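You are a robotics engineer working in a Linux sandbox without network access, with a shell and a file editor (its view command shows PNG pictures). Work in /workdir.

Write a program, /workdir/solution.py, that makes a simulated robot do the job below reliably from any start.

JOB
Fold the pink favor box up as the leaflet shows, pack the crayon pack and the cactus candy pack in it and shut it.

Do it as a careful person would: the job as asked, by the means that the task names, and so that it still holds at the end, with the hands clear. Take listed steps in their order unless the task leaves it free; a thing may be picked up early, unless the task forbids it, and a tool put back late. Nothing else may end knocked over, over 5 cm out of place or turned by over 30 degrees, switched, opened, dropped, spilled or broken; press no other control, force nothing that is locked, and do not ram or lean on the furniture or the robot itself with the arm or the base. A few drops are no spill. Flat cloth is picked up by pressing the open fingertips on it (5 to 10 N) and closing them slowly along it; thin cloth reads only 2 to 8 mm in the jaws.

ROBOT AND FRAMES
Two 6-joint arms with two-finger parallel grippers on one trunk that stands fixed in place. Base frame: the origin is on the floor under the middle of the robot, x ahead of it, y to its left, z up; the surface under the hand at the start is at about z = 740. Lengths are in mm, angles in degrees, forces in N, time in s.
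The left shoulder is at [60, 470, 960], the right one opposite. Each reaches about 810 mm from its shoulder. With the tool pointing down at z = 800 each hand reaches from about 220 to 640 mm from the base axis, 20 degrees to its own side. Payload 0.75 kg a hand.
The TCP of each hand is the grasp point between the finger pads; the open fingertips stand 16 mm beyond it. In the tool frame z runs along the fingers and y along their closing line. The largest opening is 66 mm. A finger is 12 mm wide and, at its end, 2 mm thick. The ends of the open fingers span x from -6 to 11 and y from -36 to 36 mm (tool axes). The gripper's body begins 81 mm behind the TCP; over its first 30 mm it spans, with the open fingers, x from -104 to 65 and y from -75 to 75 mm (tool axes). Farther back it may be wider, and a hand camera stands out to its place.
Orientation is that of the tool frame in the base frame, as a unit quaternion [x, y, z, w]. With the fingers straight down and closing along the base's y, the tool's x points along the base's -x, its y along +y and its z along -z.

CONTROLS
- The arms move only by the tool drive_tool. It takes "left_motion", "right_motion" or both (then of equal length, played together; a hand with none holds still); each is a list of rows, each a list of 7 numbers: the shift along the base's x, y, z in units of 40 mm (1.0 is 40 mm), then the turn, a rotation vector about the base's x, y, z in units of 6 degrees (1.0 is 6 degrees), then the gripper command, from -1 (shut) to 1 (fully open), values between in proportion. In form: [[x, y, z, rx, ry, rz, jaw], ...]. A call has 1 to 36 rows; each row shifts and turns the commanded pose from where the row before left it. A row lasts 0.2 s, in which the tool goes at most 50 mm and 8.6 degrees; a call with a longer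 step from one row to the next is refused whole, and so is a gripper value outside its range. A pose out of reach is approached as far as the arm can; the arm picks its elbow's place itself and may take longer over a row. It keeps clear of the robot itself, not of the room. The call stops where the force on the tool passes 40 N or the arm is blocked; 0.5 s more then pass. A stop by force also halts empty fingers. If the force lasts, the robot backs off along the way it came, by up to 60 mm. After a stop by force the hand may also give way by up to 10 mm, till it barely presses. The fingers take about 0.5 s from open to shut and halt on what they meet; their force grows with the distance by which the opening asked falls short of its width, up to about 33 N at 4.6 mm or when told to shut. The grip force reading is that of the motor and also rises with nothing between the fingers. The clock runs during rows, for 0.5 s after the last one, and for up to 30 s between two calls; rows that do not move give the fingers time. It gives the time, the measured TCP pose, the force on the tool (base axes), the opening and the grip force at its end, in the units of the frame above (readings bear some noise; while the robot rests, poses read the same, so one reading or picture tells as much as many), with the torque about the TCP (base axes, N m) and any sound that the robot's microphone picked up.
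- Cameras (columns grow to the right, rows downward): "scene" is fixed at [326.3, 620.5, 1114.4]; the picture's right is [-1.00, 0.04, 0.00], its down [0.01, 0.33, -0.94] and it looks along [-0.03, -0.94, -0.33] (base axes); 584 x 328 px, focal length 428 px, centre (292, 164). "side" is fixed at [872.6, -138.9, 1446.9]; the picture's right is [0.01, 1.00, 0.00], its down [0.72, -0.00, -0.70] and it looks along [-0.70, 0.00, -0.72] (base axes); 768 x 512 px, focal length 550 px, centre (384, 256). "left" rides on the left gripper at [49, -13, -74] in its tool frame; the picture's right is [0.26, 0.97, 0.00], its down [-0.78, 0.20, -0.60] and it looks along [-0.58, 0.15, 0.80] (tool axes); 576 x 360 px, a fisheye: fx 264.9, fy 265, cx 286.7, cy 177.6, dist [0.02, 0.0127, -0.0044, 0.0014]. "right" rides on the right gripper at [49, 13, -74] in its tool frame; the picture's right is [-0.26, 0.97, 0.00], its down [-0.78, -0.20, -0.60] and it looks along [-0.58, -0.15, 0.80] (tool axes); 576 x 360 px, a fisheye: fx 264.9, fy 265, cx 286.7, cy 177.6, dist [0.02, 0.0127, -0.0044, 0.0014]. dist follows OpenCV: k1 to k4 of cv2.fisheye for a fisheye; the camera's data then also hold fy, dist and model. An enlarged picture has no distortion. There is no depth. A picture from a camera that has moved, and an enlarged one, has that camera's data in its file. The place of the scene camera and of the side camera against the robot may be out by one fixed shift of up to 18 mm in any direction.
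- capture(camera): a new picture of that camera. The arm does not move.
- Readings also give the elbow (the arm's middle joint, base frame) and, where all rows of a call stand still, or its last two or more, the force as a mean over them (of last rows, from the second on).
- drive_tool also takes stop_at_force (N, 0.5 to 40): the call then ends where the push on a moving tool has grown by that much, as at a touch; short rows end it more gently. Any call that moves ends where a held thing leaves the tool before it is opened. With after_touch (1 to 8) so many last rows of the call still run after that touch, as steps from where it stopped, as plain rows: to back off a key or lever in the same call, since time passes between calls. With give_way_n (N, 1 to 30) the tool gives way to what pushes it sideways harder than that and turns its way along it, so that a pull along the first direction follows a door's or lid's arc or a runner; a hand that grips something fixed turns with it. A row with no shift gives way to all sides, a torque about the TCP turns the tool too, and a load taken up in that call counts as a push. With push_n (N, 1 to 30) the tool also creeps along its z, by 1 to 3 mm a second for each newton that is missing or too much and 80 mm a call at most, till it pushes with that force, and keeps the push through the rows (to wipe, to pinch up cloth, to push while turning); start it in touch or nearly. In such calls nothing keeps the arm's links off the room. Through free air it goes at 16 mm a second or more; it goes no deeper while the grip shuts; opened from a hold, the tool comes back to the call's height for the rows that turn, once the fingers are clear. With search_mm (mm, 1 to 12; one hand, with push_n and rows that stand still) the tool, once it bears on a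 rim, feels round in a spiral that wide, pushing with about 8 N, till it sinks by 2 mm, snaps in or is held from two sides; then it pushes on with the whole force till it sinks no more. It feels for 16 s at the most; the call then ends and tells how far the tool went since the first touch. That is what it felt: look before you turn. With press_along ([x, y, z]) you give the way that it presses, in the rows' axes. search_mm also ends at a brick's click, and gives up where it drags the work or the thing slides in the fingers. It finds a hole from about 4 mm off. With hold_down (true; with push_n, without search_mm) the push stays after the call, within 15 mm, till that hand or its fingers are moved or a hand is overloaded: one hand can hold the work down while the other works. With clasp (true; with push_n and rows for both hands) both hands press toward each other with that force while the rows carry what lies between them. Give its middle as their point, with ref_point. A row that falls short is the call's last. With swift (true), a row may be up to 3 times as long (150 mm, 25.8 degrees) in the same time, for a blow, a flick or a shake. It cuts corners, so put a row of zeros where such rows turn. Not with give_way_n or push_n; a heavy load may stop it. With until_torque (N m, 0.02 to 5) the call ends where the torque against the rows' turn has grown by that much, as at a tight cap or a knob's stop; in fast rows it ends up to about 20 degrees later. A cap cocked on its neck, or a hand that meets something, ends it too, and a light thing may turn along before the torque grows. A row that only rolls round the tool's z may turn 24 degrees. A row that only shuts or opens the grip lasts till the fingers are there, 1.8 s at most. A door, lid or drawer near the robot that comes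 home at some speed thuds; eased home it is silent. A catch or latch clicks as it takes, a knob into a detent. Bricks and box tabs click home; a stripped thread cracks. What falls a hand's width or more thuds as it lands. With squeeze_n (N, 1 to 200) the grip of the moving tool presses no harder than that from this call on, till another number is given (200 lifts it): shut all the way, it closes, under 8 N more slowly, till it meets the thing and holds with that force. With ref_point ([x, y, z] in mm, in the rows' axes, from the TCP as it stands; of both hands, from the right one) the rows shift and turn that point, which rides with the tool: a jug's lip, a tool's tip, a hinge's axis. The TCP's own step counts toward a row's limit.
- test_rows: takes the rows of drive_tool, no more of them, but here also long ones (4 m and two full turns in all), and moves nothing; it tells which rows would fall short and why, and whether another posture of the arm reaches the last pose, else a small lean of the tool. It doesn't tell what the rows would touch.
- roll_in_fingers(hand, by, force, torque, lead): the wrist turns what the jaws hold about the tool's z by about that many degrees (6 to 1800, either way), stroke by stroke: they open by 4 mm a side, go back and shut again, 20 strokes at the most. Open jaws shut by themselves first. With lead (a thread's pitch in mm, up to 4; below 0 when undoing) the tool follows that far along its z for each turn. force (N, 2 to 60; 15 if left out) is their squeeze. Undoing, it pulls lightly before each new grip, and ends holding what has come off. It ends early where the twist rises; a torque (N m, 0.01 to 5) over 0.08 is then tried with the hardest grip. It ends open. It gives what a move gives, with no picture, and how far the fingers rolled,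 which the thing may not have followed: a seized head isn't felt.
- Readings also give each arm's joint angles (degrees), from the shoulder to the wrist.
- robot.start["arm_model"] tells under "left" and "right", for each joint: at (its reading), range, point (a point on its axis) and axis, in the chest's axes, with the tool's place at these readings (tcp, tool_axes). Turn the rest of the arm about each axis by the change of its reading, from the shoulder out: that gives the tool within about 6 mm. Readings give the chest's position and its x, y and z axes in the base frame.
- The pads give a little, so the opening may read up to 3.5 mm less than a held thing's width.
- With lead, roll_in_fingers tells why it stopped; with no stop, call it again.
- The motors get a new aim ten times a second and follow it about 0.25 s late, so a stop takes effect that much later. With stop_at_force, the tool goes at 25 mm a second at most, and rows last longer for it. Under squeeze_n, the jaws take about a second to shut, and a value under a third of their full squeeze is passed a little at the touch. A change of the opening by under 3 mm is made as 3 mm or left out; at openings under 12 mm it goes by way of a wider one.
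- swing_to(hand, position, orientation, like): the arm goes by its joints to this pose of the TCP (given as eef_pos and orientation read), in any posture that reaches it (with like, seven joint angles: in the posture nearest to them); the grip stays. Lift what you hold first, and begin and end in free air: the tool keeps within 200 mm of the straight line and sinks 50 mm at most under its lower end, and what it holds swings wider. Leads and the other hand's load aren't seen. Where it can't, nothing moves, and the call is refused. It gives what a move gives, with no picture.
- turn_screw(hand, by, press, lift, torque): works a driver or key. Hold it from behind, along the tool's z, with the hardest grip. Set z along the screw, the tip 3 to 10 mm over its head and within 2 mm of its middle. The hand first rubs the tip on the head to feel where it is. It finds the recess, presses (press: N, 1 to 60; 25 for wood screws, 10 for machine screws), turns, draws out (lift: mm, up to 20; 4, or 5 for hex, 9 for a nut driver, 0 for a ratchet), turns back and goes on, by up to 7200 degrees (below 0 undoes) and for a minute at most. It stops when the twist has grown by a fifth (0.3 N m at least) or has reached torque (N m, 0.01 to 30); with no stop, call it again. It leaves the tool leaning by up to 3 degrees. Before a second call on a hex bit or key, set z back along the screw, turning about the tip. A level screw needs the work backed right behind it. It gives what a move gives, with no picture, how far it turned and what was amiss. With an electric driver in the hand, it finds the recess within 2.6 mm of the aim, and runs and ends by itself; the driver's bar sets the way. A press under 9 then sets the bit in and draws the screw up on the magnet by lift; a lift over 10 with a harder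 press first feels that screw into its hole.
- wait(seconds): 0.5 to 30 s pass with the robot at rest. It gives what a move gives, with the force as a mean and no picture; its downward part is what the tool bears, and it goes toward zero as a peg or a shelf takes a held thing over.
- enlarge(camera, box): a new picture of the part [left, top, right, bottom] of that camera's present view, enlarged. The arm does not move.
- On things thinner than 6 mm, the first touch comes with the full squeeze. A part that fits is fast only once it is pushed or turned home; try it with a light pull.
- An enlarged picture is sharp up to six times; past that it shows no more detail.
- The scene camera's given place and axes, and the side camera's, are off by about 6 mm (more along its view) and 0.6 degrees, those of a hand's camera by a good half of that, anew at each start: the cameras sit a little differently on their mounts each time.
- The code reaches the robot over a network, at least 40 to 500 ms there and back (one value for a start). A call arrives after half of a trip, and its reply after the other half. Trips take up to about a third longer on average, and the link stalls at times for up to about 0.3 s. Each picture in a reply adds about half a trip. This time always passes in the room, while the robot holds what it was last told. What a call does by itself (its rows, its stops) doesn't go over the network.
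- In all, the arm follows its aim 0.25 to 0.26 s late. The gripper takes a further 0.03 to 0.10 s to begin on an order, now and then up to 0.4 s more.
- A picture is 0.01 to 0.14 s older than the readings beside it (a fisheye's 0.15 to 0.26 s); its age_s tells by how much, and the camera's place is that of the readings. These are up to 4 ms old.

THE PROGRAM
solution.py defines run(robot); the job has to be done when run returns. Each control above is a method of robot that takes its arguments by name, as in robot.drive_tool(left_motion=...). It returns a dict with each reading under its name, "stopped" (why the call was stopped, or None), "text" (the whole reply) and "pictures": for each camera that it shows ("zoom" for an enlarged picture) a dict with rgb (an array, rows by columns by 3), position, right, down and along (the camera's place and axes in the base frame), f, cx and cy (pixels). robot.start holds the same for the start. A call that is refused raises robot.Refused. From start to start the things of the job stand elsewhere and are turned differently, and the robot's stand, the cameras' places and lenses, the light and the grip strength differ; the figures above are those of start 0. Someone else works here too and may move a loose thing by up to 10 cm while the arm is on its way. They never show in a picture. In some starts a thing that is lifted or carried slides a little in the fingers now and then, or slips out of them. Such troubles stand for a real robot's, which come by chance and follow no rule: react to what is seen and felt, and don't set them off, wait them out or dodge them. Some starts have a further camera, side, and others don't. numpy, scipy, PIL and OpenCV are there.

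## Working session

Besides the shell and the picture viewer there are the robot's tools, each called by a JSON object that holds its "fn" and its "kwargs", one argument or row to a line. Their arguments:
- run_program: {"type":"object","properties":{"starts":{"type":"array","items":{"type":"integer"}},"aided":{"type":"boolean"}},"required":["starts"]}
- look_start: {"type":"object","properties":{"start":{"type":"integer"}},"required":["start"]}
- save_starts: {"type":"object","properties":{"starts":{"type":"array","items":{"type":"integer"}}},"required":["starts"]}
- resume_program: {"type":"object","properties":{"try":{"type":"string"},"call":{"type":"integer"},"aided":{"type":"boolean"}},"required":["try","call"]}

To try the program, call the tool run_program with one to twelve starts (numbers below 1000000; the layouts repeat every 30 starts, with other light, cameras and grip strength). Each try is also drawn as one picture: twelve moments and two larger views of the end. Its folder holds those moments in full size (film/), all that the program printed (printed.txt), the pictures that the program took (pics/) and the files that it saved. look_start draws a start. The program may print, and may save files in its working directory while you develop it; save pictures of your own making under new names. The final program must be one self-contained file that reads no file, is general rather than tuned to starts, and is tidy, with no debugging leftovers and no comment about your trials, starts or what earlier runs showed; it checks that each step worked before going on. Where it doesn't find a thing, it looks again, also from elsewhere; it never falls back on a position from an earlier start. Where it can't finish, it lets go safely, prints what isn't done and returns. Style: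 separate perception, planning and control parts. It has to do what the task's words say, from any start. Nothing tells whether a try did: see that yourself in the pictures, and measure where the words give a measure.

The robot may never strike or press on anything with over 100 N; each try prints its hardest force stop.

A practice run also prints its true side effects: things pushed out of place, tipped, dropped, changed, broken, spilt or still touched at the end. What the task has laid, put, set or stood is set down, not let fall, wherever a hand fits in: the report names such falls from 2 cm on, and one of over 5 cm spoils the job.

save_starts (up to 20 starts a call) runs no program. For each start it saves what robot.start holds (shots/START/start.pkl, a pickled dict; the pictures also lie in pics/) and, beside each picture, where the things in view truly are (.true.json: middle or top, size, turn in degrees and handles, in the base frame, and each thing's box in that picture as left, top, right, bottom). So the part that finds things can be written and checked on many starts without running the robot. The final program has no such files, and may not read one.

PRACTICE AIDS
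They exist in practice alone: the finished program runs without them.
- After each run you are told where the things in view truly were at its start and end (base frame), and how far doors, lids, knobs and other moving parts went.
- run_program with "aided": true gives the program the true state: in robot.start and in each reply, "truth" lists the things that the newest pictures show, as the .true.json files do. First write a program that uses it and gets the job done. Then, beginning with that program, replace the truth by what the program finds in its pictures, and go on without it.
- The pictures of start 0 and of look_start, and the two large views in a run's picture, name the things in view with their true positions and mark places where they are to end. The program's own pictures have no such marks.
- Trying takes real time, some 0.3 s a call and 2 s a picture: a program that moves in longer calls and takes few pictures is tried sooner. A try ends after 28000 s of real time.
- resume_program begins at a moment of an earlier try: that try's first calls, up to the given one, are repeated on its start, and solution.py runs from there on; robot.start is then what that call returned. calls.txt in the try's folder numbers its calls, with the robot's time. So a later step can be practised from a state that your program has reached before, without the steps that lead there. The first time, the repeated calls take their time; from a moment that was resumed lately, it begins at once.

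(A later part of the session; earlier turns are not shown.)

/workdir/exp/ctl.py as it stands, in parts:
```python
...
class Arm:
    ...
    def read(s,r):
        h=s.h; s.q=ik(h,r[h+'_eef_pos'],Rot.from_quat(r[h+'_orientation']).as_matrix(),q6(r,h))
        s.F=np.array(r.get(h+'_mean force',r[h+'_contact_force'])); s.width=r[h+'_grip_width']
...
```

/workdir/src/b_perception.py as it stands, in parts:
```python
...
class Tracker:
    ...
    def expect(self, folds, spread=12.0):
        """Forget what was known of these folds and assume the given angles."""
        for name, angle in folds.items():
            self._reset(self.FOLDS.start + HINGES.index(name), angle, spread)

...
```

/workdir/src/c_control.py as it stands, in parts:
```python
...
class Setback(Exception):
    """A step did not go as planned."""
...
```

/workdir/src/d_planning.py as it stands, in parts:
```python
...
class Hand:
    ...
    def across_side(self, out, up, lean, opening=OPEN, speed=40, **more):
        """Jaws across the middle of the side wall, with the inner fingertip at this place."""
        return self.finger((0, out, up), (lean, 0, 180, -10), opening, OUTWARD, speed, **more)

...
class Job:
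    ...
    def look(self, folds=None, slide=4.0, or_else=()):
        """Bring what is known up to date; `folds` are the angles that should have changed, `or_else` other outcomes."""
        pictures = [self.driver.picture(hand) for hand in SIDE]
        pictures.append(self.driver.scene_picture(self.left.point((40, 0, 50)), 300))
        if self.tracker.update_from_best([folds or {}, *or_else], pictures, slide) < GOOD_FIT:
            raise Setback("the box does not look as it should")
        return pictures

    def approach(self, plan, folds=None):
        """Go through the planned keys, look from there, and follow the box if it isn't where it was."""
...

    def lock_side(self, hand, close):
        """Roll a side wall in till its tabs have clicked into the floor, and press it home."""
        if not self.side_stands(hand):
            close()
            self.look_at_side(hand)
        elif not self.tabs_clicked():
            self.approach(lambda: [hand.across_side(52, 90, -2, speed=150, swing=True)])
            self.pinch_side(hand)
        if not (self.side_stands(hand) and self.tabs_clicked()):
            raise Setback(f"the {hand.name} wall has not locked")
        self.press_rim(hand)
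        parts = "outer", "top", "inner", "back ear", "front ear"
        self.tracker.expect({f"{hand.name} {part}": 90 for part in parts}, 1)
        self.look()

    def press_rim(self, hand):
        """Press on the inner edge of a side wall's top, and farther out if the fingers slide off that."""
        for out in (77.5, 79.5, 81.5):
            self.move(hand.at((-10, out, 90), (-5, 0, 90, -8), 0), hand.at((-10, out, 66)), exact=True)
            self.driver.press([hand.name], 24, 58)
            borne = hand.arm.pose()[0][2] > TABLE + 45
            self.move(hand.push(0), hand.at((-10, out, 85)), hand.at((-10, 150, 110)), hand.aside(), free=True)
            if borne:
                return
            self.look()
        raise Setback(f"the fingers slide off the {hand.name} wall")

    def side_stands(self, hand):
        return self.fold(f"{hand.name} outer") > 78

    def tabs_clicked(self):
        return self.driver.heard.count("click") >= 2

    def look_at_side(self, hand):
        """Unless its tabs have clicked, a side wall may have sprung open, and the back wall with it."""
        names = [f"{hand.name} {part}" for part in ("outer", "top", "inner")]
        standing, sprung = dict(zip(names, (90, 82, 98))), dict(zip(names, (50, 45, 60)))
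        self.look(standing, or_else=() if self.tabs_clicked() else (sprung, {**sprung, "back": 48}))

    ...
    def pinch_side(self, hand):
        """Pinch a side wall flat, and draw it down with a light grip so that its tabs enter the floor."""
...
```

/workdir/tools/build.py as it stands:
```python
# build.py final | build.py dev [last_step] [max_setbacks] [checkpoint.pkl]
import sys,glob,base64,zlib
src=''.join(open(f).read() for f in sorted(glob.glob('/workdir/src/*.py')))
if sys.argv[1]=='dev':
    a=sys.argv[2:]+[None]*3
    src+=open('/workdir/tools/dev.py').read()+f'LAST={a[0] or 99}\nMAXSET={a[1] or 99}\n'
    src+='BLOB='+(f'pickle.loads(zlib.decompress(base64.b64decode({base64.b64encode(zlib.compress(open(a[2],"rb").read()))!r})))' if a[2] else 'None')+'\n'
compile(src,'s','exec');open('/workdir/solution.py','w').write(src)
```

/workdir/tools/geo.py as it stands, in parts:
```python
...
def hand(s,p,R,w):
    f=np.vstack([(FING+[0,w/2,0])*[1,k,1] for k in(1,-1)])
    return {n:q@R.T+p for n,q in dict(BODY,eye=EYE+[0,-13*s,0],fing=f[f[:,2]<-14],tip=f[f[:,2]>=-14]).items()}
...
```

```bash
cd /workdir && cp -r src tmp/src101 2>/dev/null; python3 - <<'E'
p='src/d_planning.py';s=open(p).read()
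old=s[s.index('    def lock_side(self, hand, close):'):s.index('    def press_rim(self, hand):')]
new='''    def lock_side(self, hand, close):
        """Roll a side wall in and press it home; its tabs have to click into the floor."""
        if not self.side_stands(hand):
            close()
            self.look_at_side(hand)
        elif not self.tabs_clicked():
            self.approach(lambda: [hand.across_side(52, 90, -2, speed=150, swing=True)])
            self.pinch_side(hand)
        if not self.side_stands(hand):
            raise Setback(f"the {hand.name} wall has sprung open")
        self.press_rim(hand)
        if not self.tabs_clicked():
            self.look_at_side(hand)
            raise Setback(f"the {hand.name} wall has not locked")
        parts = "outer", "top", "inner", "back ear", "front ear"
        self.tracker.expect({f"{hand.name} {part}": 90 for part in parts}, 1)
        self.look()

'''
open(p,'w').write(s.replace(old,new))
E
ls runs/101_start2405/ | head -40; cat tools/dev.py; cat tmp/rl.sh; python3 tools/build.py dev 8 2 runs/101_start2405/ck229.pkl
```

```text
calls.txt
ck000.pkl
ck022.pkl
ck040.pkl
ck054.pkl
ck070.pkl
ck091.pkl
ck126.pkl
ck152.pkl
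ck174.pkl
ck229.pkl
ck255.pkl
ck281.pkl
ck299.pkl
film.png
log.txt
look002.pkl
look006.pkl
look010.pkl
look014.pkl
look018.pkl
look022.pkl
look044.pkl
look054.pkl
look058.pkl
look070.pkl
look075.pkl
look091.pkl
look095.pkl
look105.pkl
look110.pkl
look126.pkl
look131.pkl
look141.pkl
look145.pkl
look152.pkl
look157.pkl
look168.pkl
look174.pkl
look178.pkl

# ---------------- dev hooks (never in the final program)
import pickle, base64, sys, time, zlib, copy, traceback
np.set_printoptions(precision=1, suppress=True, linewidth=200)
LOGF=open('log.txt','w')
def log(*a): print(*a,file=LOGF,flush=True)
def f0(v): return ','.join(str(int(round(x))) for x in v)
SHORT={n:{'front':'F','back':'B','lid':'L','tuck':'T'}.get(n) or ''.join(w[0] for w in n.split()) for n in HINGES}
def true_name(n):
    return 'pink favor box '+{'front':'front wall','back':'back wall','tuck':'tuck flap'}.get(n,n).replace('outer','outer wall').replace('inner','inner wall').replace(' top',' wall top').replace(' wing',' lid wing')
class Spy:
    def __init__(s,r): s.r=r; s.start=r.start; s.Refused=r.Refused; s.n=0; s.T={}; s.last=r.start; s.shown={}; s.t=0; s.note(r.start)
    def note(s,x):
        s.T.update({t['name']:t for t in x.get('truth') or []}); s.t=x.get('time_s',s.t)
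    def __getattr__(s,name):
        def call(**kw):
            try: x=getattr(s.r,name)(**kw)
            except s.Refused as e: log('  !! REFUSED',str(e)[:200]); raise
            s.n+=1; s.note(x)
            if 'left_eef_pos' in x:
                s.last=x
                ex={k:v for k,v in x.items() if v and not k.startswith(('left_','right_','chest','time','text','truth','stops so','stopped in','pictures')) and 'allow' not in k}
                if ex: log('  !!',str(ex)[:150])
            return x
        return call
    def box(s):
        b=s.T.get('pink favor box'); return None if b is None else np.array([*b['centre'][:2],(b['yaw']+270)%360-180])
    def folds(s): return {n:s.T[true_name(n)]['now'] for n in HINGES if true_name(n) in s.T}
    def changes(s):
        o=[];v={SHORT[n]:np.array([a]) for n,a in s.folds().items()}
        if s.box() is not None: v['box']=s.box(); v['tilt']=np.array([s.T['pink favor box']['tilt']])
        for n in ('crayon pack','cactus candy pack'):
            if n in s.T: v[n[:3]]=np.array([*s.T[n]['centre'],s.T[n]['yaw'],s.T[n]['tilt']])
        for k,a in v.items():
            if np.abs(a-s.shown.get(k,0)).max()>1.5: o.append(f'{k}={f0(a)}'); s.shown[k]=a
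        return ' '.join(o)
def where():
    f=sys._getframe(2)
    while f.f_code.co_name in('move','press','approach','look','_move','<listcomp>'): f=f.f_back
    return f'{f.f_code.co_name[:11]}+{f.f_lineno-f.f_code.co_firstlineno}'
def inbox(tk,p,h): x,y,a=tk.place(); return (p-[x,y,TABLE])@rot_z(a)*[1,SIDE[h],1]
_m0=Driver.move
def _move(s,*keys,**kw):
    inner=sys._getframe(1).f_code is _m0.__code__
    try: _m0(s,*keys,**kw)
    finally:
        if not inner:
            o=[]
            for h,a in s.arms.items():
                if any(k.hand==h for k in keys):
                    R=rot_z(a.tracker.place()[2])*[1,SIDE[h],1];F=np.array(s.robot.last[h+'_contact_force'])
                    o.append(f'{h[0]} {f0(inbox(a.tracker,a.pose()[0],h))} e{f0(a.miss()@R)}'+(f' F{f0(F@R)}' if np.linalg.norm(F)>20 else '')+(f' w{a.width}/{s.robot.last[h+"_finger_force"]:.0f}' if abs(a.width-a.opening)>(1.4 if a.opening<60 else 3) else ''))
            log(f'#{s.robot.n} {where()}',*o,'|',s.robot.changes())
Driver.move=_move
Tracker.spread=lambda s,name:np.sqrt(np.diag(s.covariance)[s.FOLDS][HINGES.index(name)])
LOOKS=[];SPY=[None]
_u0=Tracker.update
def _update(s,pictures,*a,**k):
    spy=SPY[0];rec=dict(n=spy.n,where=where(),before=copy.deepcopy({x:y for x,y in s.__dict__.items() if x!='blank'}),args=(a,k),truth=(spy.box(),spy.folds()),T=dict(spy.T),
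        pics=[(p.camera,{**{x:y for x,y in p.data.items() if x!='rgb'},'png':cv2.imencode('.png',np.asarray(p.data['rgb'],np.uint8))[1]},p.posture) for p in pictures])
    tips=lambda:[inbox(s,arm_chain(p.camera,p.posture[0]+s.joint_error(p.camera,*p.posture))[0],p.camera) for p in pictures if p.posture is not None]
    t0=tips(); r=_u0(s,pictures,*a,**k); pickle.dump(rec,open(f'look{spy.n:03d}.pkl','wb'))
    o=[f'{SHORT[n]}={s.fold(n):.0f}~{s.spread(n):.0f}'+(f'({spy.folds()[n]:.0f})' if n in spy.folds() else '') for i,n in enumerate(HINGES)
       if abs(s.fold(n)-rec['before']['state'][6+i])>3 or rec['before']['covariance'][6+i,6+i]>100 or abs(s.fold(n)-spy.folds().get(n,s.fold(n)))>6]
    log(f'  LOOK{spy.n} {r[0]:.0f}/{r[1]:.2f}','d',*[f0(b-c) for b,c in zip(tips(),t0)],'box',f0(s.place()-(0 if spy.box() is None else spy.box())),*o,'|',spy.changes())
    return r
Tracker.update=_update
def snapshot(job):
    plain=lambda o,skip:{k:v for k,v in o.__dict__.items() if k not in skip}
    return dict(job=plain(job,('tracker','driver','hands','left','right','both')),tracker=plain(job.tracker,('blank',)),
        arms={h:plain(a,('tracker',)) for h,a in job.driver.arms.items()},driver=plain(job.driver,('robot','arms','scene')),n=job.driver.robot.n,
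        last={k:v for k,v in job.driver.robot.last.items() if k.startswith(('left_','right_'))},scene={k:v for k,v in job.driver.scene.data.items() if k!='rgb'},size=job.driver.scene.table.shape)
_i0,_s0,_r0=Job.__init__,Job.steps,run
def _init(job,robot):
    _i0(job,robot)
    if BLOB:
        d=BLOB; job.__dict__.update(d['job']); job.tracker.__dict__.update(d['tracker']); job.driver.__dict__.update(d['driver']); robot.n=d['n']
        for h,a in job.driver.arms.items(): a.__dict__.update(d['arms'][h])
class Halt(BaseException): pass
def _steps(job):
    def wrap(i,f):
        def g(*a):
            spy=job.driver.robot
            if SETBACKS[0]>MAXSET: raise Halt
            pickle.dump(dict(snapshot(job),step=i),open(f'ck{spy.n:03d}.pkl','wb')); log(f'== {i} {f.__name__} call {spy.n} t={spy.t:.0f} real={time.time()-T0:.0f}')
            if i>LAST: raise Halt
            try: f(*a)
            except Setback as e:
                log('  SETBACK',str(e)[:90]); print(i,f.__name__,str(e)[:60]); SETBACKS[0]+=1
                if SETBACKS[0]>MAXSET: pickle.dump(dict(snapshot(job),step=i),open(f'ck{spy.n:03d}.pkl','wb')); raise Halt
                raise
        return g
    return [(w,wrap(i,f),*a) for i,(w,f,*a) in enumerate(_s0(job))][BLOB['step'] if BLOB else 0:]
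Job.__init__,Job.steps=_init,_steps
T0=time.time();SETBACKS=[0]
def run(robot):
    spy=SPY[0]=Spy(robot)
    if BLOB: spy.last=spy.start={**BLOB['last'],'pictures':{'scene':dict(BLOB['scene'],rgb=np.zeros((*BLOB['size'],3),np.uint8))}}
    try: _r0(spy)
    except Halt: pass
    except Exception: log(traceback.format_exc()); print('CRASH')
    log(f'END t={spy.t:.0f} real={time.time()-T0:.0f}',spy.changes())
grep -E "^#.*(roll_side|pinch_side|press_rim\+4)|!!|SETBACK|END|^==|Error" runs/$1_*/log.txt | cut -c1-110 | head -${2:-24}
```

{"fn": "resume_program", "kwargs": {
  "try": "101_start2405",
  "call": 229,
  "aided": true
}}

```text
start 2405: the program ran to its end; ended at 493 s after 25 calls; force stops 0; side effects: none; picture: runs/102_start2405/film.png
truly, at the start (base frame, mm): pink favor box middle [315.0, -23.0, 741.0], turned -70.0 degrees; crayon pack middle [329.0, 336.0, 749.0], turned 74.0 degrees; pink favor box inside top [319.0, -21.0, 743.0], turned -70.0 degrees; cactus candy pack middle [297.0, -321.0, 750.0], turned 70.0 degrees; pink favor box left back ear middle [355.0, 109.0, 741.0], turned to 0.0 degrees (shut 90.0, open 0.0); pink favor box left wall top middle [265.0, 115.0, 741.0], turned to 0.0 degrees (shut 90.0, open 0.0); pink favor box left outer wall middle [275.0, 86.0, 741.0], turned to -0.0 degrees (shut 90.0, open 0.0); pink favor box left inner wall middle [254.0, 144.0, 741.0], turned to 0.0 degrees (shut 90.0, open 0.0); pink favor box left lid wing middle [439.0, 126.0, 741.0], turned to 0.0 degrees (shut 90.0, open 0.0); pink favor box back wall middle [394.0, 6.0, 741.0], turned to -0.0 degrees (shut 90.0, open 0.0); pink favor box right inner wall middle [376.0, -189.0, 741.0], turned to 0.0 degrees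 (shut 90.0, open 0.0); pink favor box left front ear middle [200.0, 52.0, 741.0], turned to -0.0 degrees (shut 90.0, open 0.0); pink favor box right wall top middle [366.0, -161.0, 741.0], turned to 0.0 degrees (shut 90.0, open 0.0); pink favor box lid middle [471.0, 35.0, 741.0], turned to -0.0 degrees (shut 90.0, open 0.0); pink favor box right outer wall middle [355.0, -132.0, 741.0], turned to -0.0 degrees (shut 90.0, open 0.0); pink favor box right back ear middle [430.0, -97.0, 741.0], turned to 0.0 degrees (shut 90.0, open 0.0)
truly, at the end (base frame, mm): pink favor box middle [377.0, 13.0, 741.0], turned -91.0 degrees; crayon pack middle [498.0, 389.0, 749.0], turned 30.0 degrees; pink favor box inside top [381.0, 13.0, 743.0], turned -91.0 degrees; cactus candy pack middle [505.0, -383.0, 750.0], turned -30.0 degrees; pink favor box right lid wing middle [433.0, -84.0, 853.0], turned to 17.8 degrees (shut 90.0, open 0.0); pink favor box right inner wall middle [374.0, -164.0, 742.0], turned to -0.0 degrees (shut 90.0, open 0.0); pink favor box left lid wing middle [442.0, 109.0, 852.0], turned to 0.1 degrees (shut 90.0, open 0.0); pink favor box right wall top middle [374.0, -133.0, 742.0], turned to 0.1 degrees (shut 90.0, open 0.0); pink favor box left wall top middle [378.0, 99.0, 797.0], turned to 89.4 degrees (shut 90.0, open 0.0); pink favor box left outer wall middle [378.0, 102.0, 769.0], turned to 89.5 degrees (shut 90.0, open 0.0); pink favor box right outer wall middle [375.0, -103.0, 742.0], turned to 0.5 degrees (shut 90.0, open 0.0); pink favor box left front ear middle [346.0, 99.0, 768.0], turned to 89.5 degrees (shut 90.0, open 0.0); pink favor box right front ear middle [344.0, -70.0, 768.0], turned to 92.2 degrees (shut 90.0, open 0.0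); pink favor box left inner wall middle [378.0, 95.0, 770.0], turned to 89.9 degrees (shut 90.0, open 0.0); pink favor box left back ear middle [411.0, 98.0, 769.0], turned to 89.5 degrees (shut 90.0, open 0.0); pink favor box right back ear middle [409.0, -66.0, 769.0], turned to 103.2 degrees (shut 90.0, open 0.0)
truly, parts that move: pink favor box left back ear turns from 90 (shut) to 0 (open) degrees: 0 at the start, 0 to 172 on the way, 89.5 at the end; pink favor box left wall top turns from 90 (shut) to 0 (open) degrees: 0 at the start, 0 to 98.1 on the way, 89.4 at the end; pink favor box left outer wall turns from 90 (shut) to 0 (open) degrees: -0 at the start, -0 to 90.5 on the way, 89.5 at the end; pink favor box left inner wall turns from 90 (shut) to 0 (open) degrees: 0 at the start, 0 to 111.6 on the way, 89.9 at the end; pink favor box left lid wing turns from 90 (shut) to 0 (open) degrees: 0 at the start, 0 to 0.1 on the way, 0.1 at the end; pink favor box back wall turns from 90 (shut) to 0 (open) degrees: -0 at the start, -0 to 91.5 on the way, 83.5 at the end; pink favor box right inner wall turns from 90 (shut) to 0 (open) degrees: 0 at the start, 0 to 0 on the way, -0 at the end; pink favor box left front ear turns from 90 (shut) to 0 (open) degrees: -0 at the start, -48.9 to 172 on the way, 89.5 at the end
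```

```bash
cd /workdir && grep -v LOOK runs/102_start2405/log.txt | cut -c1-150 | head -40; sed -n '/def lock_side/,/def press_rim/p' src/d_planning.py
```

```text
== 8 lock_side call 229 t=442 real=663
#230 lock_side+6 l -2,86,92 e-1,2,1 | F=90 B=82 lfe=90 lbe=90 lo=90 lt=70 li=107 rfe=92 rbe=104 rw=18 box=379,10,-2 cra=498,389,749,30,0 cac=505,-383,
#235 lock_side+6 l -2,86,90 e-2,1,-1 | 
#236 pinch_side+3 l 0,80,11 e0,1,1 | 
#237 pinch_side+4 l -1,83,11 e-1,-2,1 w8.4/31 | li=111
#238 pinch_side+9 l -2,84,4 e-2,-1,0 w9.5/5 | lt=71 li=109
#239 pinch_side+7 l -1,87,9 e-1,3,-2 | li=107 box=378,12,-1
#240 pinch_side+8 l -2,87,11 e-2,2,-1 w9.2/8 | 
#241 pinch_side+9 l -2,87,4 e-2,2,0 w9.2/7 | lt=75 li=105
#242 pinch_side+7 l 0,86,10 e0,2,0 | 
#243 pinch_side+8 l -1,86,12 e-1,1,0 w8.7/18 | 
#244 pinch_side+9 l 0,85,10 e0,0,6 F2,-2,21 w8.7/18 | 
#245 pinch_side+12 l -3,96,95 e-2,3,-1 | li=103
#249 press_rim+3 l -11,77,67 e-1,0,1 | 
  !! {'heard': 'click, click'}
#250 press_rim+4 l -9,78,59 e1,0,0 F7,-4,20 | lt=82 li=98
#251 press_rim+6 l -18,190,114 e-2,0,-1 | lt=89 li=90
== 9 lock_side call 254 t=491 real=747
END t=491 real=747 
    def lock_side(self, hand, close):
        """Roll a side wall in and press it home; its tabs have to click into the floor."""
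        if not self.side_stands(hand):
            close()
            self.look_at_side(hand)
        elif not self.tabs_clicked():
            self.approach(lambda: [hand.across_side(52, 90, -2, speed=150, swing=True)])
            self.pinch_side(hand)
        if not self.side_stands(hand):
            raise Setback(f"the {hand.name} wall has sprung open")
        self.press_rim(hand)
        if not self.tabs_clicked():
            self.look_at_side(hand)
            raise Setback(f"the {hand.name} wall has not locked")
        parts = "outer", "top", "inner", "back ear", "front ear"
        self.tracker.expect({f"{hand.name} {part}": 90 for part in parts}, 1)
        self.look()

    def press_rim(self, hand):
```

```bash
cd /workdir && cp -r src tmp/src102 && python3 tools/build.py final && cp solution.py tmp/solution103.py && awk 'length>120' solution.py | wc -l && wc -l solution.py && grep -n "open(\|pickle\|truth\|print(\|TODO\|start [0-9]\|run [0-9]" solution.py; python3 -m pyflakes solution.py 2>&1 | head; cat src/a_geometry.py
```

```text
0
1774 solution.py
1774:        print(f"Gave up, as {setbacks[-1]}. Not done: {'; '.join(step[0] for step in steps)}.")
python3.13: No module named pyflakes
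"""Fold the pink favor box, pack the crayons and the candy in it and shut it.

Parts: geometry (arms and box), perception (pictures to poses), control (poses to
rows) and planning (the steps of the job). Units: mm, degrees, N, s.
"""
import re
from contextlib import suppress
from itertools import product

import cv2
import numpy as np
from scipy.ndimage import map_coordinates
from scipy.spatial import cKDTree
from scipy.spatial.transform import Rotation

# =============================================================================
# Geometry
# =============================================================================

SIDE = {"left": 1, "right": -1}
TABLE = 740.0
UP = np.array([0.0, 0.0, 1.0])

UPPER_ARM = np.array([60.0, 0.0, 300.0])
FOREARM = 300.0
TIP = 16.0  # from the TCP to the fingertips
HAND = 199.7 + TIP  # from the wrist to the fingertips
JOINT_LOW = np.array([-175, -104, 18, -175, -105, -175])
JOINT_HIGH = np.array([175, 70, 178, 175, 126, 175])
OPEN = 66.0


def cos(angle):
    return np.cos(np.radians(angle))


def sin(angle):
    return np.sin(np.radians(angle))


def unit(vectors):
    return vectors / (np.linalg.norm(vectors, axis=-1, keepdims=True) + 1e-12)


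def rot_y(angle):
    c, s = cos(angle), sin(angle)
    return np.array([[c, 0, s], [0, 1, 0], [-s, 0, c]])


def rot_z(angle):
    c, s = cos(angle), sin(angle)
    return np.array([[c, -s, 0], [s, c, 0], [0, 0, 1]])


def rotation(vector):
    return Rotation.from_rotvec(vector, degrees=True).as_matrix()


def rotation_vector(matrix):
    return Rotation.from_matrix(matrix).as_rotvec(degrees=True)


def attitude(hand, out=0, back=0, turn=0, pitch=0):
    """Axes of a hand that points down, with its body leaning out to its side and away from the robot.

    At turn 0 the jaws close across and the camera is on the robot's side, at turn 90 it is outside.
    """
    s = SIDE[hand]
    return rot_y(pitch) @ rotation([-s * out, back, 0]) @ rot_z(-s * turn) @ np.diag([-1.0, 1.0, -1.0])


def shoulder(hand):
    return np.array([60.0, 470.0 * SIDE[hand], 960.0])


def arm_chain(hand, joints):
    """Fingertip position, tool axes, joint axes and joint places at these joint angles."""
    s = -SIDE[hand]
    base = rot_z(s * joints[0])
    upper = base @ rot_y(joints[1])
    fore = upper @ rot_y(joints[2])
    roll = fore @ rot_z(s * joints[3])
    pitch = roll @ rot_y(joints[4])
    tool = pitch @ rot_z(s * joints[5])
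    root = shoulder(hand)
    elbow = root + upper @ UPPER_ARM
    wrist = elbow + fore[:, 2] * FOREARM
    axes = np.array([s * UP, base[:, 1], base[:, 1], s * fore[:, 2], roll[:, 1], s * tool[:, 2]])
    return wrist + tool[:, 2] * HAND, tool, axes, np.array([root, root, elbow, wrist, wrist, wrist])


def arm_joints(hand, tip, tool, like=None):
    """Joint angles for a fingertip pose: nearest to `like`, or else with the wrist bent down."""
    s = -SIDE[hand]
    wrist = tip - tool[:, 2] * HAND - shoulder(hand)
    reach, upper = np.linalg.norm(wrist), np.linalg.norm(UPPER_ARM)
    kink = np.degrees(np.arctan2(UPPER_ARM[0], UPPER_ARM[2]))
    at_shoulder, at_elbow = np.degrees(np.arccos(np.clip([
        (upper ** 2 + reach ** 2 - FOREARM ** 2) / (2 * upper * reach),
        (reach ** 2 - upper ** 2 - FOREARM ** 2) / (2 * upper * FOREARM)], -1, 1)))
    heading = np.degrees(np.arctan2(wrist[1], wrist[0]))
    lift = np.degrees(np.arctan2(np.hypot(*wrist[:2]), wrist[2])) - at_shoulder - kink
    bend = at_elbow + kink
    m = (rot_z(heading) @ rot_y(lift + bend)).T @ tool
    options = [np.r_[s * heading, lift, bend, np.degrees([
        s * np.arctan2(f * m[1, 2], f * m[0, 2]),
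        f * np.arccos(np.clip(m[2, 2], -1, 1)),
        s * np.arctan2(f * m[2, 1], -f * m[2, 0])])] for f in (1, -1)]
    return options[0] if like is None else min(options, key=lambda q: np.abs(q - like).sum())


def gravity_torque(hand, joints):
    """Rough torque (N m) that the arm's weight puts on each joint."""
    _, tool, axes, places = arm_chain(hand, joints)
    torque = np.zeros(6)
    for mass, centre, n in ((0.8, (places[1] + 2 * places[2]) / 3, 2),
                            (0.7, (places[2] + places[3]) / 2, 3),
                            (0.8, places[3] + 85 * tool[:, 2], 5)):
        lever = (centre - places[:n]) / 1000
        torque[:n] += 9.81 * mass * (axes[:n, 1] * lever[:, 0] - axes[:n, 0] * lever[:, 1])
    return torque


# Outermost points of a gripper, in tool axes from the fingertips, and the upper front edge of the robot's base.
HULL = np.array([(x, s * y, z) for s in (1, -1) for x, y, z in (
    (8, 35, 0), (-24, 58, -58), (24, 58, -58), (-35, 75, -100), (29, 75, -100),
    (64, 24, -95), (-104, 26, -106), (-117, 26, -130), (-37, 38, -245))])
BASE_X, BASE_Z = 150.0, 833.0


def room(hand, tip, tool, stand):
    """Least margin (about mm) of a pose to the arm's limits, the robot's base and the leaflet's stand."""
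    joints, hull = arm_joints(hand, tip, tool), tip + HULL @ tool.T
    margins = [594 - np.linalg.norm(tip - HAND * tool[:, 2] - shoulder(hand)),
               3 * np.minimum(joints - JOINT_LOW, JOINT_HIGH - joints).min() - 24,
               3 * joints[4] - 45,
               np.linalg.norm(np.maximum(hull[:, ::2] - (BASE_X, BASE_Z), 0), axis=1).min() - 40]
    for x, y, z in hull:
        margins.append(stand[np.abs(stand[:, 1] - y) < 25, 0].min(initial=np.inf) + 0.3 * (z - TABLE) - x - 12)
    return min(margins)


# The box frame has its origin under the floor's middle, u toward the lid and v to the left.
HALF_CARD = 1.4
FLOOR_U, FLOOR_V, WALL = 56.5, 88.3, 55.0


def cut_blank():
    """Panel name -> parent, hinge place and heading in the parent, outline (along, across)."""
    def mirrored(half):
        return half + [(a, -b) for a, b in half[::-1]]

    ear = [(0, 2.5), (48.2, 2.5), (52, 6.5), (52, 36.1), (27, 50.3), (0, 51.9)]
    wing = [(0, 1.4), (8.1, 3), (15.2, 6.6), (23.6, 13.7), (30.8, 21.9), (38.2, 33.2),
            (46, 46.7), (46, 85.1), (0, 102)]
    inner = [(0, 53.3), (52.4, 50.7), (52.4, 41), (55.4, 38.5), (55.4, 20.8), (52.4, 17.8)]
    front = [(0, 85), (54.2, 85), (54.2, 10.5), (49, 9.1), (45.2, 5.3), (43.8, 0.1)]
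    tuck = [(0, 72.2), (26, 72.2), (33.2, 71), (40.8, 65.8), (45.4, 58.7), (46.9, 51)]
    panels = {
        "floor": (None, (0, 0), 0, mirrored([(-FLOOR_U, FLOOR_V), (FLOOR_U, FLOOR_V)])),
        "front": ("floor", (-FLOOR_U, 0), 180, mirrored(front)),
        "back": ("floor", (FLOOR_U, 0), 0, mirrored([(0, 85), (55.1, 85)])),
        "lid": ("back", (55.1, 0), 0, mirrored([(0, 77.3), (109.4, 77.3)])),
        "tuck": ("lid", (109.4, 0), 0, mirrored(tuck))}
    for side, s in SIDE.items():
        panels.update({
            f"{side} front ear": ("front", (0, -85 * s), -90 * s, [(a, s * b) for a, b in ear]),
            f"{side} back ear": ("back", (0, 85 * s), 90 * s, [(a, -s * b) for a, b in ear]),
            f"{side} outer": ("floor", (0, FLOOR_V * s), 90 * s, mirrored([(0, 57.6), (WALL, 57.6)])),
            f"{side} top": (f"{side} outer", (WALL, 0), 0, mirrored([(0, 53.6), (6.8, 53.3)])),
            f"{side} inner": (f"{side} top", (6.8, 0), 0, mirrored(inner)),
            f"{side} wing": ("lid", (0, 76.6 * s), 90 * s, [(a, -s * b) for a, b in wing])})
    return panels


PANELS = cut_blank()
HINGES = list(PANELS)[1:]


def panel_frames(angles, origin=np.zeros(3), axes=np.eye(3)):
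    """Origin and axes (along, across, inward normal) of each panel at these fold angles."""
    frames = {"floor": (origin + HALF_CARD * axes[:, 2], axes)}
    for name in HINGES:
        parent, place, heading, _ = PANELS[name]
        point, turn = frames[parent]
        frames[name] = (point + turn[:, :2] @ place, turn @ rot_z(heading) @ rot_y(-angles.get(name, 0)))
    return frames


def outer_face(name, along, across, angles, gap=0.0):
    """Point (box frame) that lies `gap` off the outer face of a panel."""
    point, axes = panel_frames(angles)[name]
    return point + axes @ [along, across, -HALF_CARD - gap]


# Pack name -> the hand on its side, length, width, height.
PACKS = {"crayon pack": ("left", 92.0, 46.0, 18.0), "candy pack": ("right", 80.0, 50.0, 20.0)}
```

```bash
cd /workdir && cat src/c_control.py
```

```text
# =============================================================================
# Control
# =============================================================================

class Setback(Exception):
    """A step did not go as planned."""


class Key:
    """A waypoint for the middle of a hand's fingertips. What is left out stays as it is.

    `force` is a push to be kept up, `rows` a fixed duration; with `swing` the
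    wrist turns by its joints and not by the shortest way.
    """

    def __init__(self, hand, position=None, axes=None, opening=None, speed=150, force=None, rows=None, swing=False):
        self.hand, self.position, self.axes, self.opening, self.force = hand, position, axes, opening, force
        self.speed, self.rows, self.swing = speed, rows, swing


class Arm:
    """Turns true fingertip poses into rows, making up for the joints' errors, friction and softness."""

    STIFFNESS = np.array([120, 330, 300, 30, 55, 20.0])  # N m per radian
    WORTH_TRIMMING = np.array([0.07, 0.07, 0.1, 0.4, 0.25, 0.6])

    def __init__(self, hand, reply, tracker):
        self.hand, self.tracker = hand, tracker
        self.sent_opening, self.pressing = OPEN, False
        self.heading = np.zeros(6)
        # How far the command leads the reading: friction and sag of each joint, and an offset of the pose.
        self.lag = np.r_[0.15, 0.9, 0.5, 0.15, 0.2, 0.15, 0, -0.07, 0, 0, 0, 0, np.zeros(6)]
        self.lag_covariance = np.diag(np.r_[0.1, 0.25, 0.2, 0.1, 0.1, 0.1, 0, 0.04, 0.06, 0.3, 0.3, 0, [0] * 6] ** 2)
        self.read(reply)
        self.restart()

    def read(self, reply):
        tool = Rotation.from_quat(reply[self.hand + "_orientation"]).as_matrix()
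        self.joints = arm_joints(self.hand, reply[self.hand + "_eef_pos"] + TIP * tool[:, 2], tool,
                                 np.delete(reply[self.hand + "_joint angles"], 2))
        self.width = reply[self.hand + "_grip_width"]
        self.load = np.linalg.norm(reply[self.hand + "_contact_force"])

    def restart(self):
        """Take the measured pose as the commanded one, as the robot does after a stop."""
        self.sent = self._tcp(self.joints)
        self.stay()
        self.lag[12:], self.lag_covariance[12:], self.lag_covariance[:, 12:] = 0, 0, 0
        self.lag_covariance[12:, 12:] = np.diag([12, 12, 25, 0.4, 0.4, 0.4])

    def stay(self):
        """Drop the rows that were not sent and aim at where the hand is."""
        self.command, self.opening, self.target = self.sent, self.sent_opening, self.joints
        self.force, self.residue = np.zeros(3), np.zeros(6)

    def confirm(self, rows):
        """Note the rows that the robot has played."""
        for row in np.array(rows):
            self.sent, self.sent_opening = self._advance(self.sent, row), (row[6] + 1) * OPEN / 2

    @staticmethod
    def _advance(pose, row):
        return pose[0] + 40 * row[:3], rotation(6 * row[3:6]) @ pose[1]

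    def _tcp(self, joints):
        tip, tool = arm_chain(self.hand, joints)[:2]
        return tip - TIP * tool[:, 2], tool

    def _error(self, joints):
        return self.tracker.joint_error(self.hand, joints, self.heading)

    def aim(self):
        """Where the fingertips are meant to be, and the tool's axes there."""
        return arm_chain(self.hand, self.target + self._error(self.target))[:2]

    def pose(self):
        """Where the fingertips truly are, and the tool's axes there."""
        return arm_chain(self.hand, self.joints + self._error(self.joints))[:2]

    def miss(self):
        return self.pose()[0] - self.aim()[0]

    def _swing(self, start, tool, end, end_tool):
        """Tool axes along a straight way on which the wrist's joints turn evenly."""
        first, last = arm_joints(self.hand, start, tool), arm_joints(self.hand, end, end_tool)
        count = int(np.abs(last - first).max() / 15) + 1
        for share in np.arange(1, count + 1) / count:
            joints = first + (last - first) * share
            for _ in range(4):
                tip, _, axes, places = arm_chain(self.hand, joints)
                slope = np.cross(axes[:3], tip - places[:3])
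                miss = start + (end - start) * share - tip
                joints[:3] += np.degrees(np.linalg.solve(slope @ slope.T + 400 * np.eye(3), slope @ miss))
            yield share, arm_chain(self.hand, joints)[1]

    def path(self, keys):
        """One pose for each row of a smooth way through the keys."""
        position, tool = self.aim()
        times, values, tools = [0.0], [np.r_[position, self.opening, self.force]], [tool]
        for key in keys:
            start, end = values[-1], values[-1].copy()
            for part, value in ((slice(0, 3), key.position), (3, key.opening), (slice(4, 7), key.force)):
                if value is not None:
                    end[part] = value
            end_tool = tools[-1] if key.axes is None else key.axes
            turns = list(self._swing(start[:3], tools[-1], end[:3], end_tool)) if key.swing else [(1, end_tool)]
            for share, tool in turns:
                step = start + (end - start) * share - values[-1]
                times.append(times[-1] + (key.rows or max(
                    0.02, np.linalg.norm(step[:3]) / (0.2 * key.speed), abs(step[3]) / 20,
                    np.linalg.norm(step[4:]) / 14, np.linalg.norm(rotation_vector(tool @ tools[-1].T)) / 7)))
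                values.append(values[-1] + step)
                tools.append(tool)
        pace = np.ones(int(np.ceil(times[-1] + 2.6)))
        pace[0], pace[-3:] = 0.5, (0.55, 0.27, 0.08)
        poses = []
        for time in np.cumsum(pace) / pace.sum() * times[-1]:
            i = min(np.searchsorted(times, time), len(times) - 1) - 1
            share = (time - times[i]) / (times[i + 1] - times[i])
            poses.append((values[i] + (values[i + 1] - values[i]) * share,
                          rotation(rotation_vector(tools[i + 1] @ tools[i].T) * share) @ tools[i]))
        return poses

    def row(self, values, tool):
        """The row that leads to the next pose of a path."""
        joints = arm_joints(self.hand, values[:3], tool, self.target)
        nearly = joints - self._error(self.target)
        step = joints - self._error(nearly) - self.target
        self.heading = np.clip(self.heading + step / 0.15, -1, 1)
        self.residue *= np.exp(-np.abs(step).max() / 12)
        self.target, self.opening, self.force = joints - self._error(nearly), values[3], values[4:]
        self.pressing = self.force.any()
        tip, _, axes, places = arm_chain(self.hand, joints)
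        flex = np.degrees(np.cross(axes, tip - places) @ self.force / 1000 / self.STIFFNESS)
        lead = self.lag[:6] * self.heading + self.lag[6:12] * gravity_torque(self.hand, joints) + self.residue
        position, tool = self._tcp(np.clip(self.target + lead + flex, JOINT_LOW + 2, JOINT_HIGH - 2))
        shift = np.round((position + self.lag[12:15] - self.command[0]) / 40, 2)
        turn = np.round(rotation_vector(rotation(self.lag[15:]) @ tool @ self.command[1].T) / 6, 2)
        row = np.r_[shift, turn, np.clip(2 * self.opening / OPEN - 1, -1, 1)]
        self.command = self._advance(self.command, row)
        return row

    def learn(self):
        """Update the lag from where the arm has come to rest in free air."""
        position, tool = self._tcp(self.joints)
        axes, places = arm_chain(self.hand, self.joints)[2:]
        slope = np.r_[np.radians(np.cross(axes, position - places)).T, axes.T]
        lead = np.r_[self.command[0] - position, rotation_vector(self.command[1] @ tool.T)]
        design = np.c_[slope * self.heading, slope * gravity_torque(self.hand, self.joints), np.eye(6)]
        noise = slope @ np.diag(np.square([0.15, 0.4, 0.3, 0.6, 0.6, 0.6])) @ slope.T + 0.05 * np.eye(6)
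        cross = self.lag_covariance @ design.T
        gain = cross @ np.linalg.inv(design @ cross + noise)
        self.lag += gain @ (lead - design @ self.lag)
        self.lag_covariance -= gain @ cross.T
        self.residue = np.linalg.solve(slope.T @ slope + 0.01 * np.eye(6), slope.T @ (lead - design @ self.lag))

    def trim(self):
        """Turn round the joints that have gone too far."""
        miss = self.target - self.joints
        back = (np.abs(miss) > self.WORTH_TRIMMING) & (np.sign(miss) != self.heading)
        self.heading[back], self.residue[back] = np.sign(miss[back]), 0


class Driver:
    """Moves both arms and takes pictures."""

    ROWS_PER_CALL = 36
    # Card has slid in the jaws, or a hand has come to the edge of the margin round the base.
    HARMLESS = r"held thing|body; short by 1?\d\.\d mm"

    def __init__(self, robot, tracker):
        self.robot = robot
        self.arms = {hand: Arm(hand, robot.start, tracker) for hand in SIDE}
        self.scene = Picture("scene", robot.start["pictures"]["scene"])
        self.heard = ""

    def _rows(self, paths):
        """Rows along the paths, and for each row the number of its pose."""
        rows, numbers = {hand: [] for hand in paths}, []
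        for i in range(max(map(len, paths.values()))):
            step = {hand: self.arms[hand].row(*path[min(i, len(path) - 1)]) for hand, path in paths.items()}
            parts = 1 + int(max(max(np.linalg.norm(r[:3]) / 1.2, np.linalg.norm(r[3:6]) / 1.39) for r in step.values()))
            numbers += [i] * parts
            for hand, row in step.items():
                for part in np.diff(np.round(np.linspace(np.zeros(6), row[:6], parts + 1), 2), axis=0):
                    rows[hand].append(np.round(np.r_[part, row[6]], 2).tolist())
        return rows, numbers

    def _send(self, rows, options):
        """Play one call's rows; returns how many were played, and why not all of them."""
        try:
            reply = self.robot.drive_tool(**{hand + "_motion": rows[hand] for hand in rows}, **options)
        except self.robot.Refused as refusal:
            return 0, f"a move was refused: {refusal}"
        self.heard += str(reply.get("heard") or "")
        short = {hand: f"{name} in {reply[name]}"
                 for hand in SIDE for name in reply if f"{hand} hand out of reach" in name}
        reason = reply["stopped"] or "; ".join(short.values())
        last = re.search(r"row (\d+)", reason)
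        played = int(last.group(1)) if last else self.ROWS_PER_CALL
        for hand, arm in self.arms.items():
            arm.read(reply)
            arm.confirm(rows.get(hand, [])[:played])
            if reply["stopped"] or hand in short:
                arm.restart()
        return played, reason

    def _play(self, paths, options, stops=3):
        """Follow the paths, and take them up again after a few stops that do no harm."""
        rows, numbers = self._rows(paths)
        holds = {hand: arm.path([Key(hand)]) for hand, arm in self.arms.items() if hand not in paths}
        for first in range(0, len(numbers), self.ROWS_PER_CALL):
            played, reason = self._send({hand: rows[hand][first:][:self.ROWS_PER_CALL] for hand in rows}, options)
            if reason:
                for hand in paths:
                    self.arms[hand].stay()
                if not stops:
                    raise Setback(reason)
                done = numbers[min(first + played, len(numbers)) - 1]
                rest = {**holds, **{hand: path[done + 1:] + 3 * path[-1:] for hand, path in paths.items()}}
                if not re.search(self.HARMLESS, reason):
                    self._play(self._ease(rest, reason), options, stops - 1)
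                self._play(rest, options, stops - 1)
                return

    def _ease(self, paths, reason):
        """Lighten the push of an overloaded hand, and return gentle ways back to the paths."""
        pushing = [hand for hand in SIDE if f"({hand} hand): the force" in reason and paths[hand][0][0][4:].any()]
        if not pushing:
            raise Setback(reason)
        for hand in pushing:
            paths[hand] = [(np.r_[values[:4], 0.7 * values[4:]], tool) for values, tool in paths[hand]]
        return {hand: self.arms[hand].path([Key(hand, values[:3], tool, speed=60), Key(hand, force=values[4:])])
                for hand, ((values, tool), *_) in paths.items()}

    def move(self, *keys, free=False, exact=False, **options):
        """Move the hands through their keys. With `free` they end in free air; `exact` then trims the miss."""
        hands = [hand for hand in SIDE if any(key.hand == hand for key in keys)]
        self._play({hand: self.arms[hand].path([key for key in keys if key.hand == hand]) for hand in hands}, options)
        for hand in hands if free or exact else []:
            self.arms[hand].learn()
        off = [hand for hand in hands if exact and np.linalg.norm(self.arms[hand].miss()) > 2]
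        if off:
            for hand in off:
                self.arms[hand].trim()
            self.move(*map(Key, off))

    def press(self, hands, force, height=2 * HALF_CARD):
        """Lower the fingertips onto a level surface and keep pressing on it."""
        arms, keys = [self.arms[hand] for hand in hands], []
        for arm in arms:
            position, tool = arm.aim()
            position[2] = TABLE + height + abs(tool[2, 1]) * arm.opening / 2 + 5 * abs(tool[2, 0])
            keys += [Key(arm.hand, position, speed=50), Key(arm.hand, rows=1), Key(arm.hand, force=-force * UP)]
        self.move(*keys)
        keys = [Key(arm.hand, arm.aim()[0] + arm.miss() * UP, speed=50) for arm in arms if arm.miss()[2] < -3]
        if keys:
            self.move(*keys)

    def picture(self, hand, data=None):
        arm = self.arms[hand]
        return Picture(hand, data or self.robot.capture(camera=hand)["pictures"][hand],
                       (arm.joints.copy(), arm.heading.copy()))

    def scene_picture(self, point, radius):
        """The scene camera's view of what lies within `radius` of a point."""
        ray = (point - self.scene.position) @ self.scene.axes
        middle, half = self.scene.pixels(ray[None])[0], radius * self.scene.focal * (1, 0.7) / ray[2]
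        size = np.array(self.scene.table.shape[::-1])
        box = np.r_[np.clip(middle - half, 0, size - 40), np.clip(middle + half, 40, size)]
        return Picture("scene", self.robot.enlarge(camera="scene", box=box.astype(int).tolist())["pictures"]["zoom"])
```

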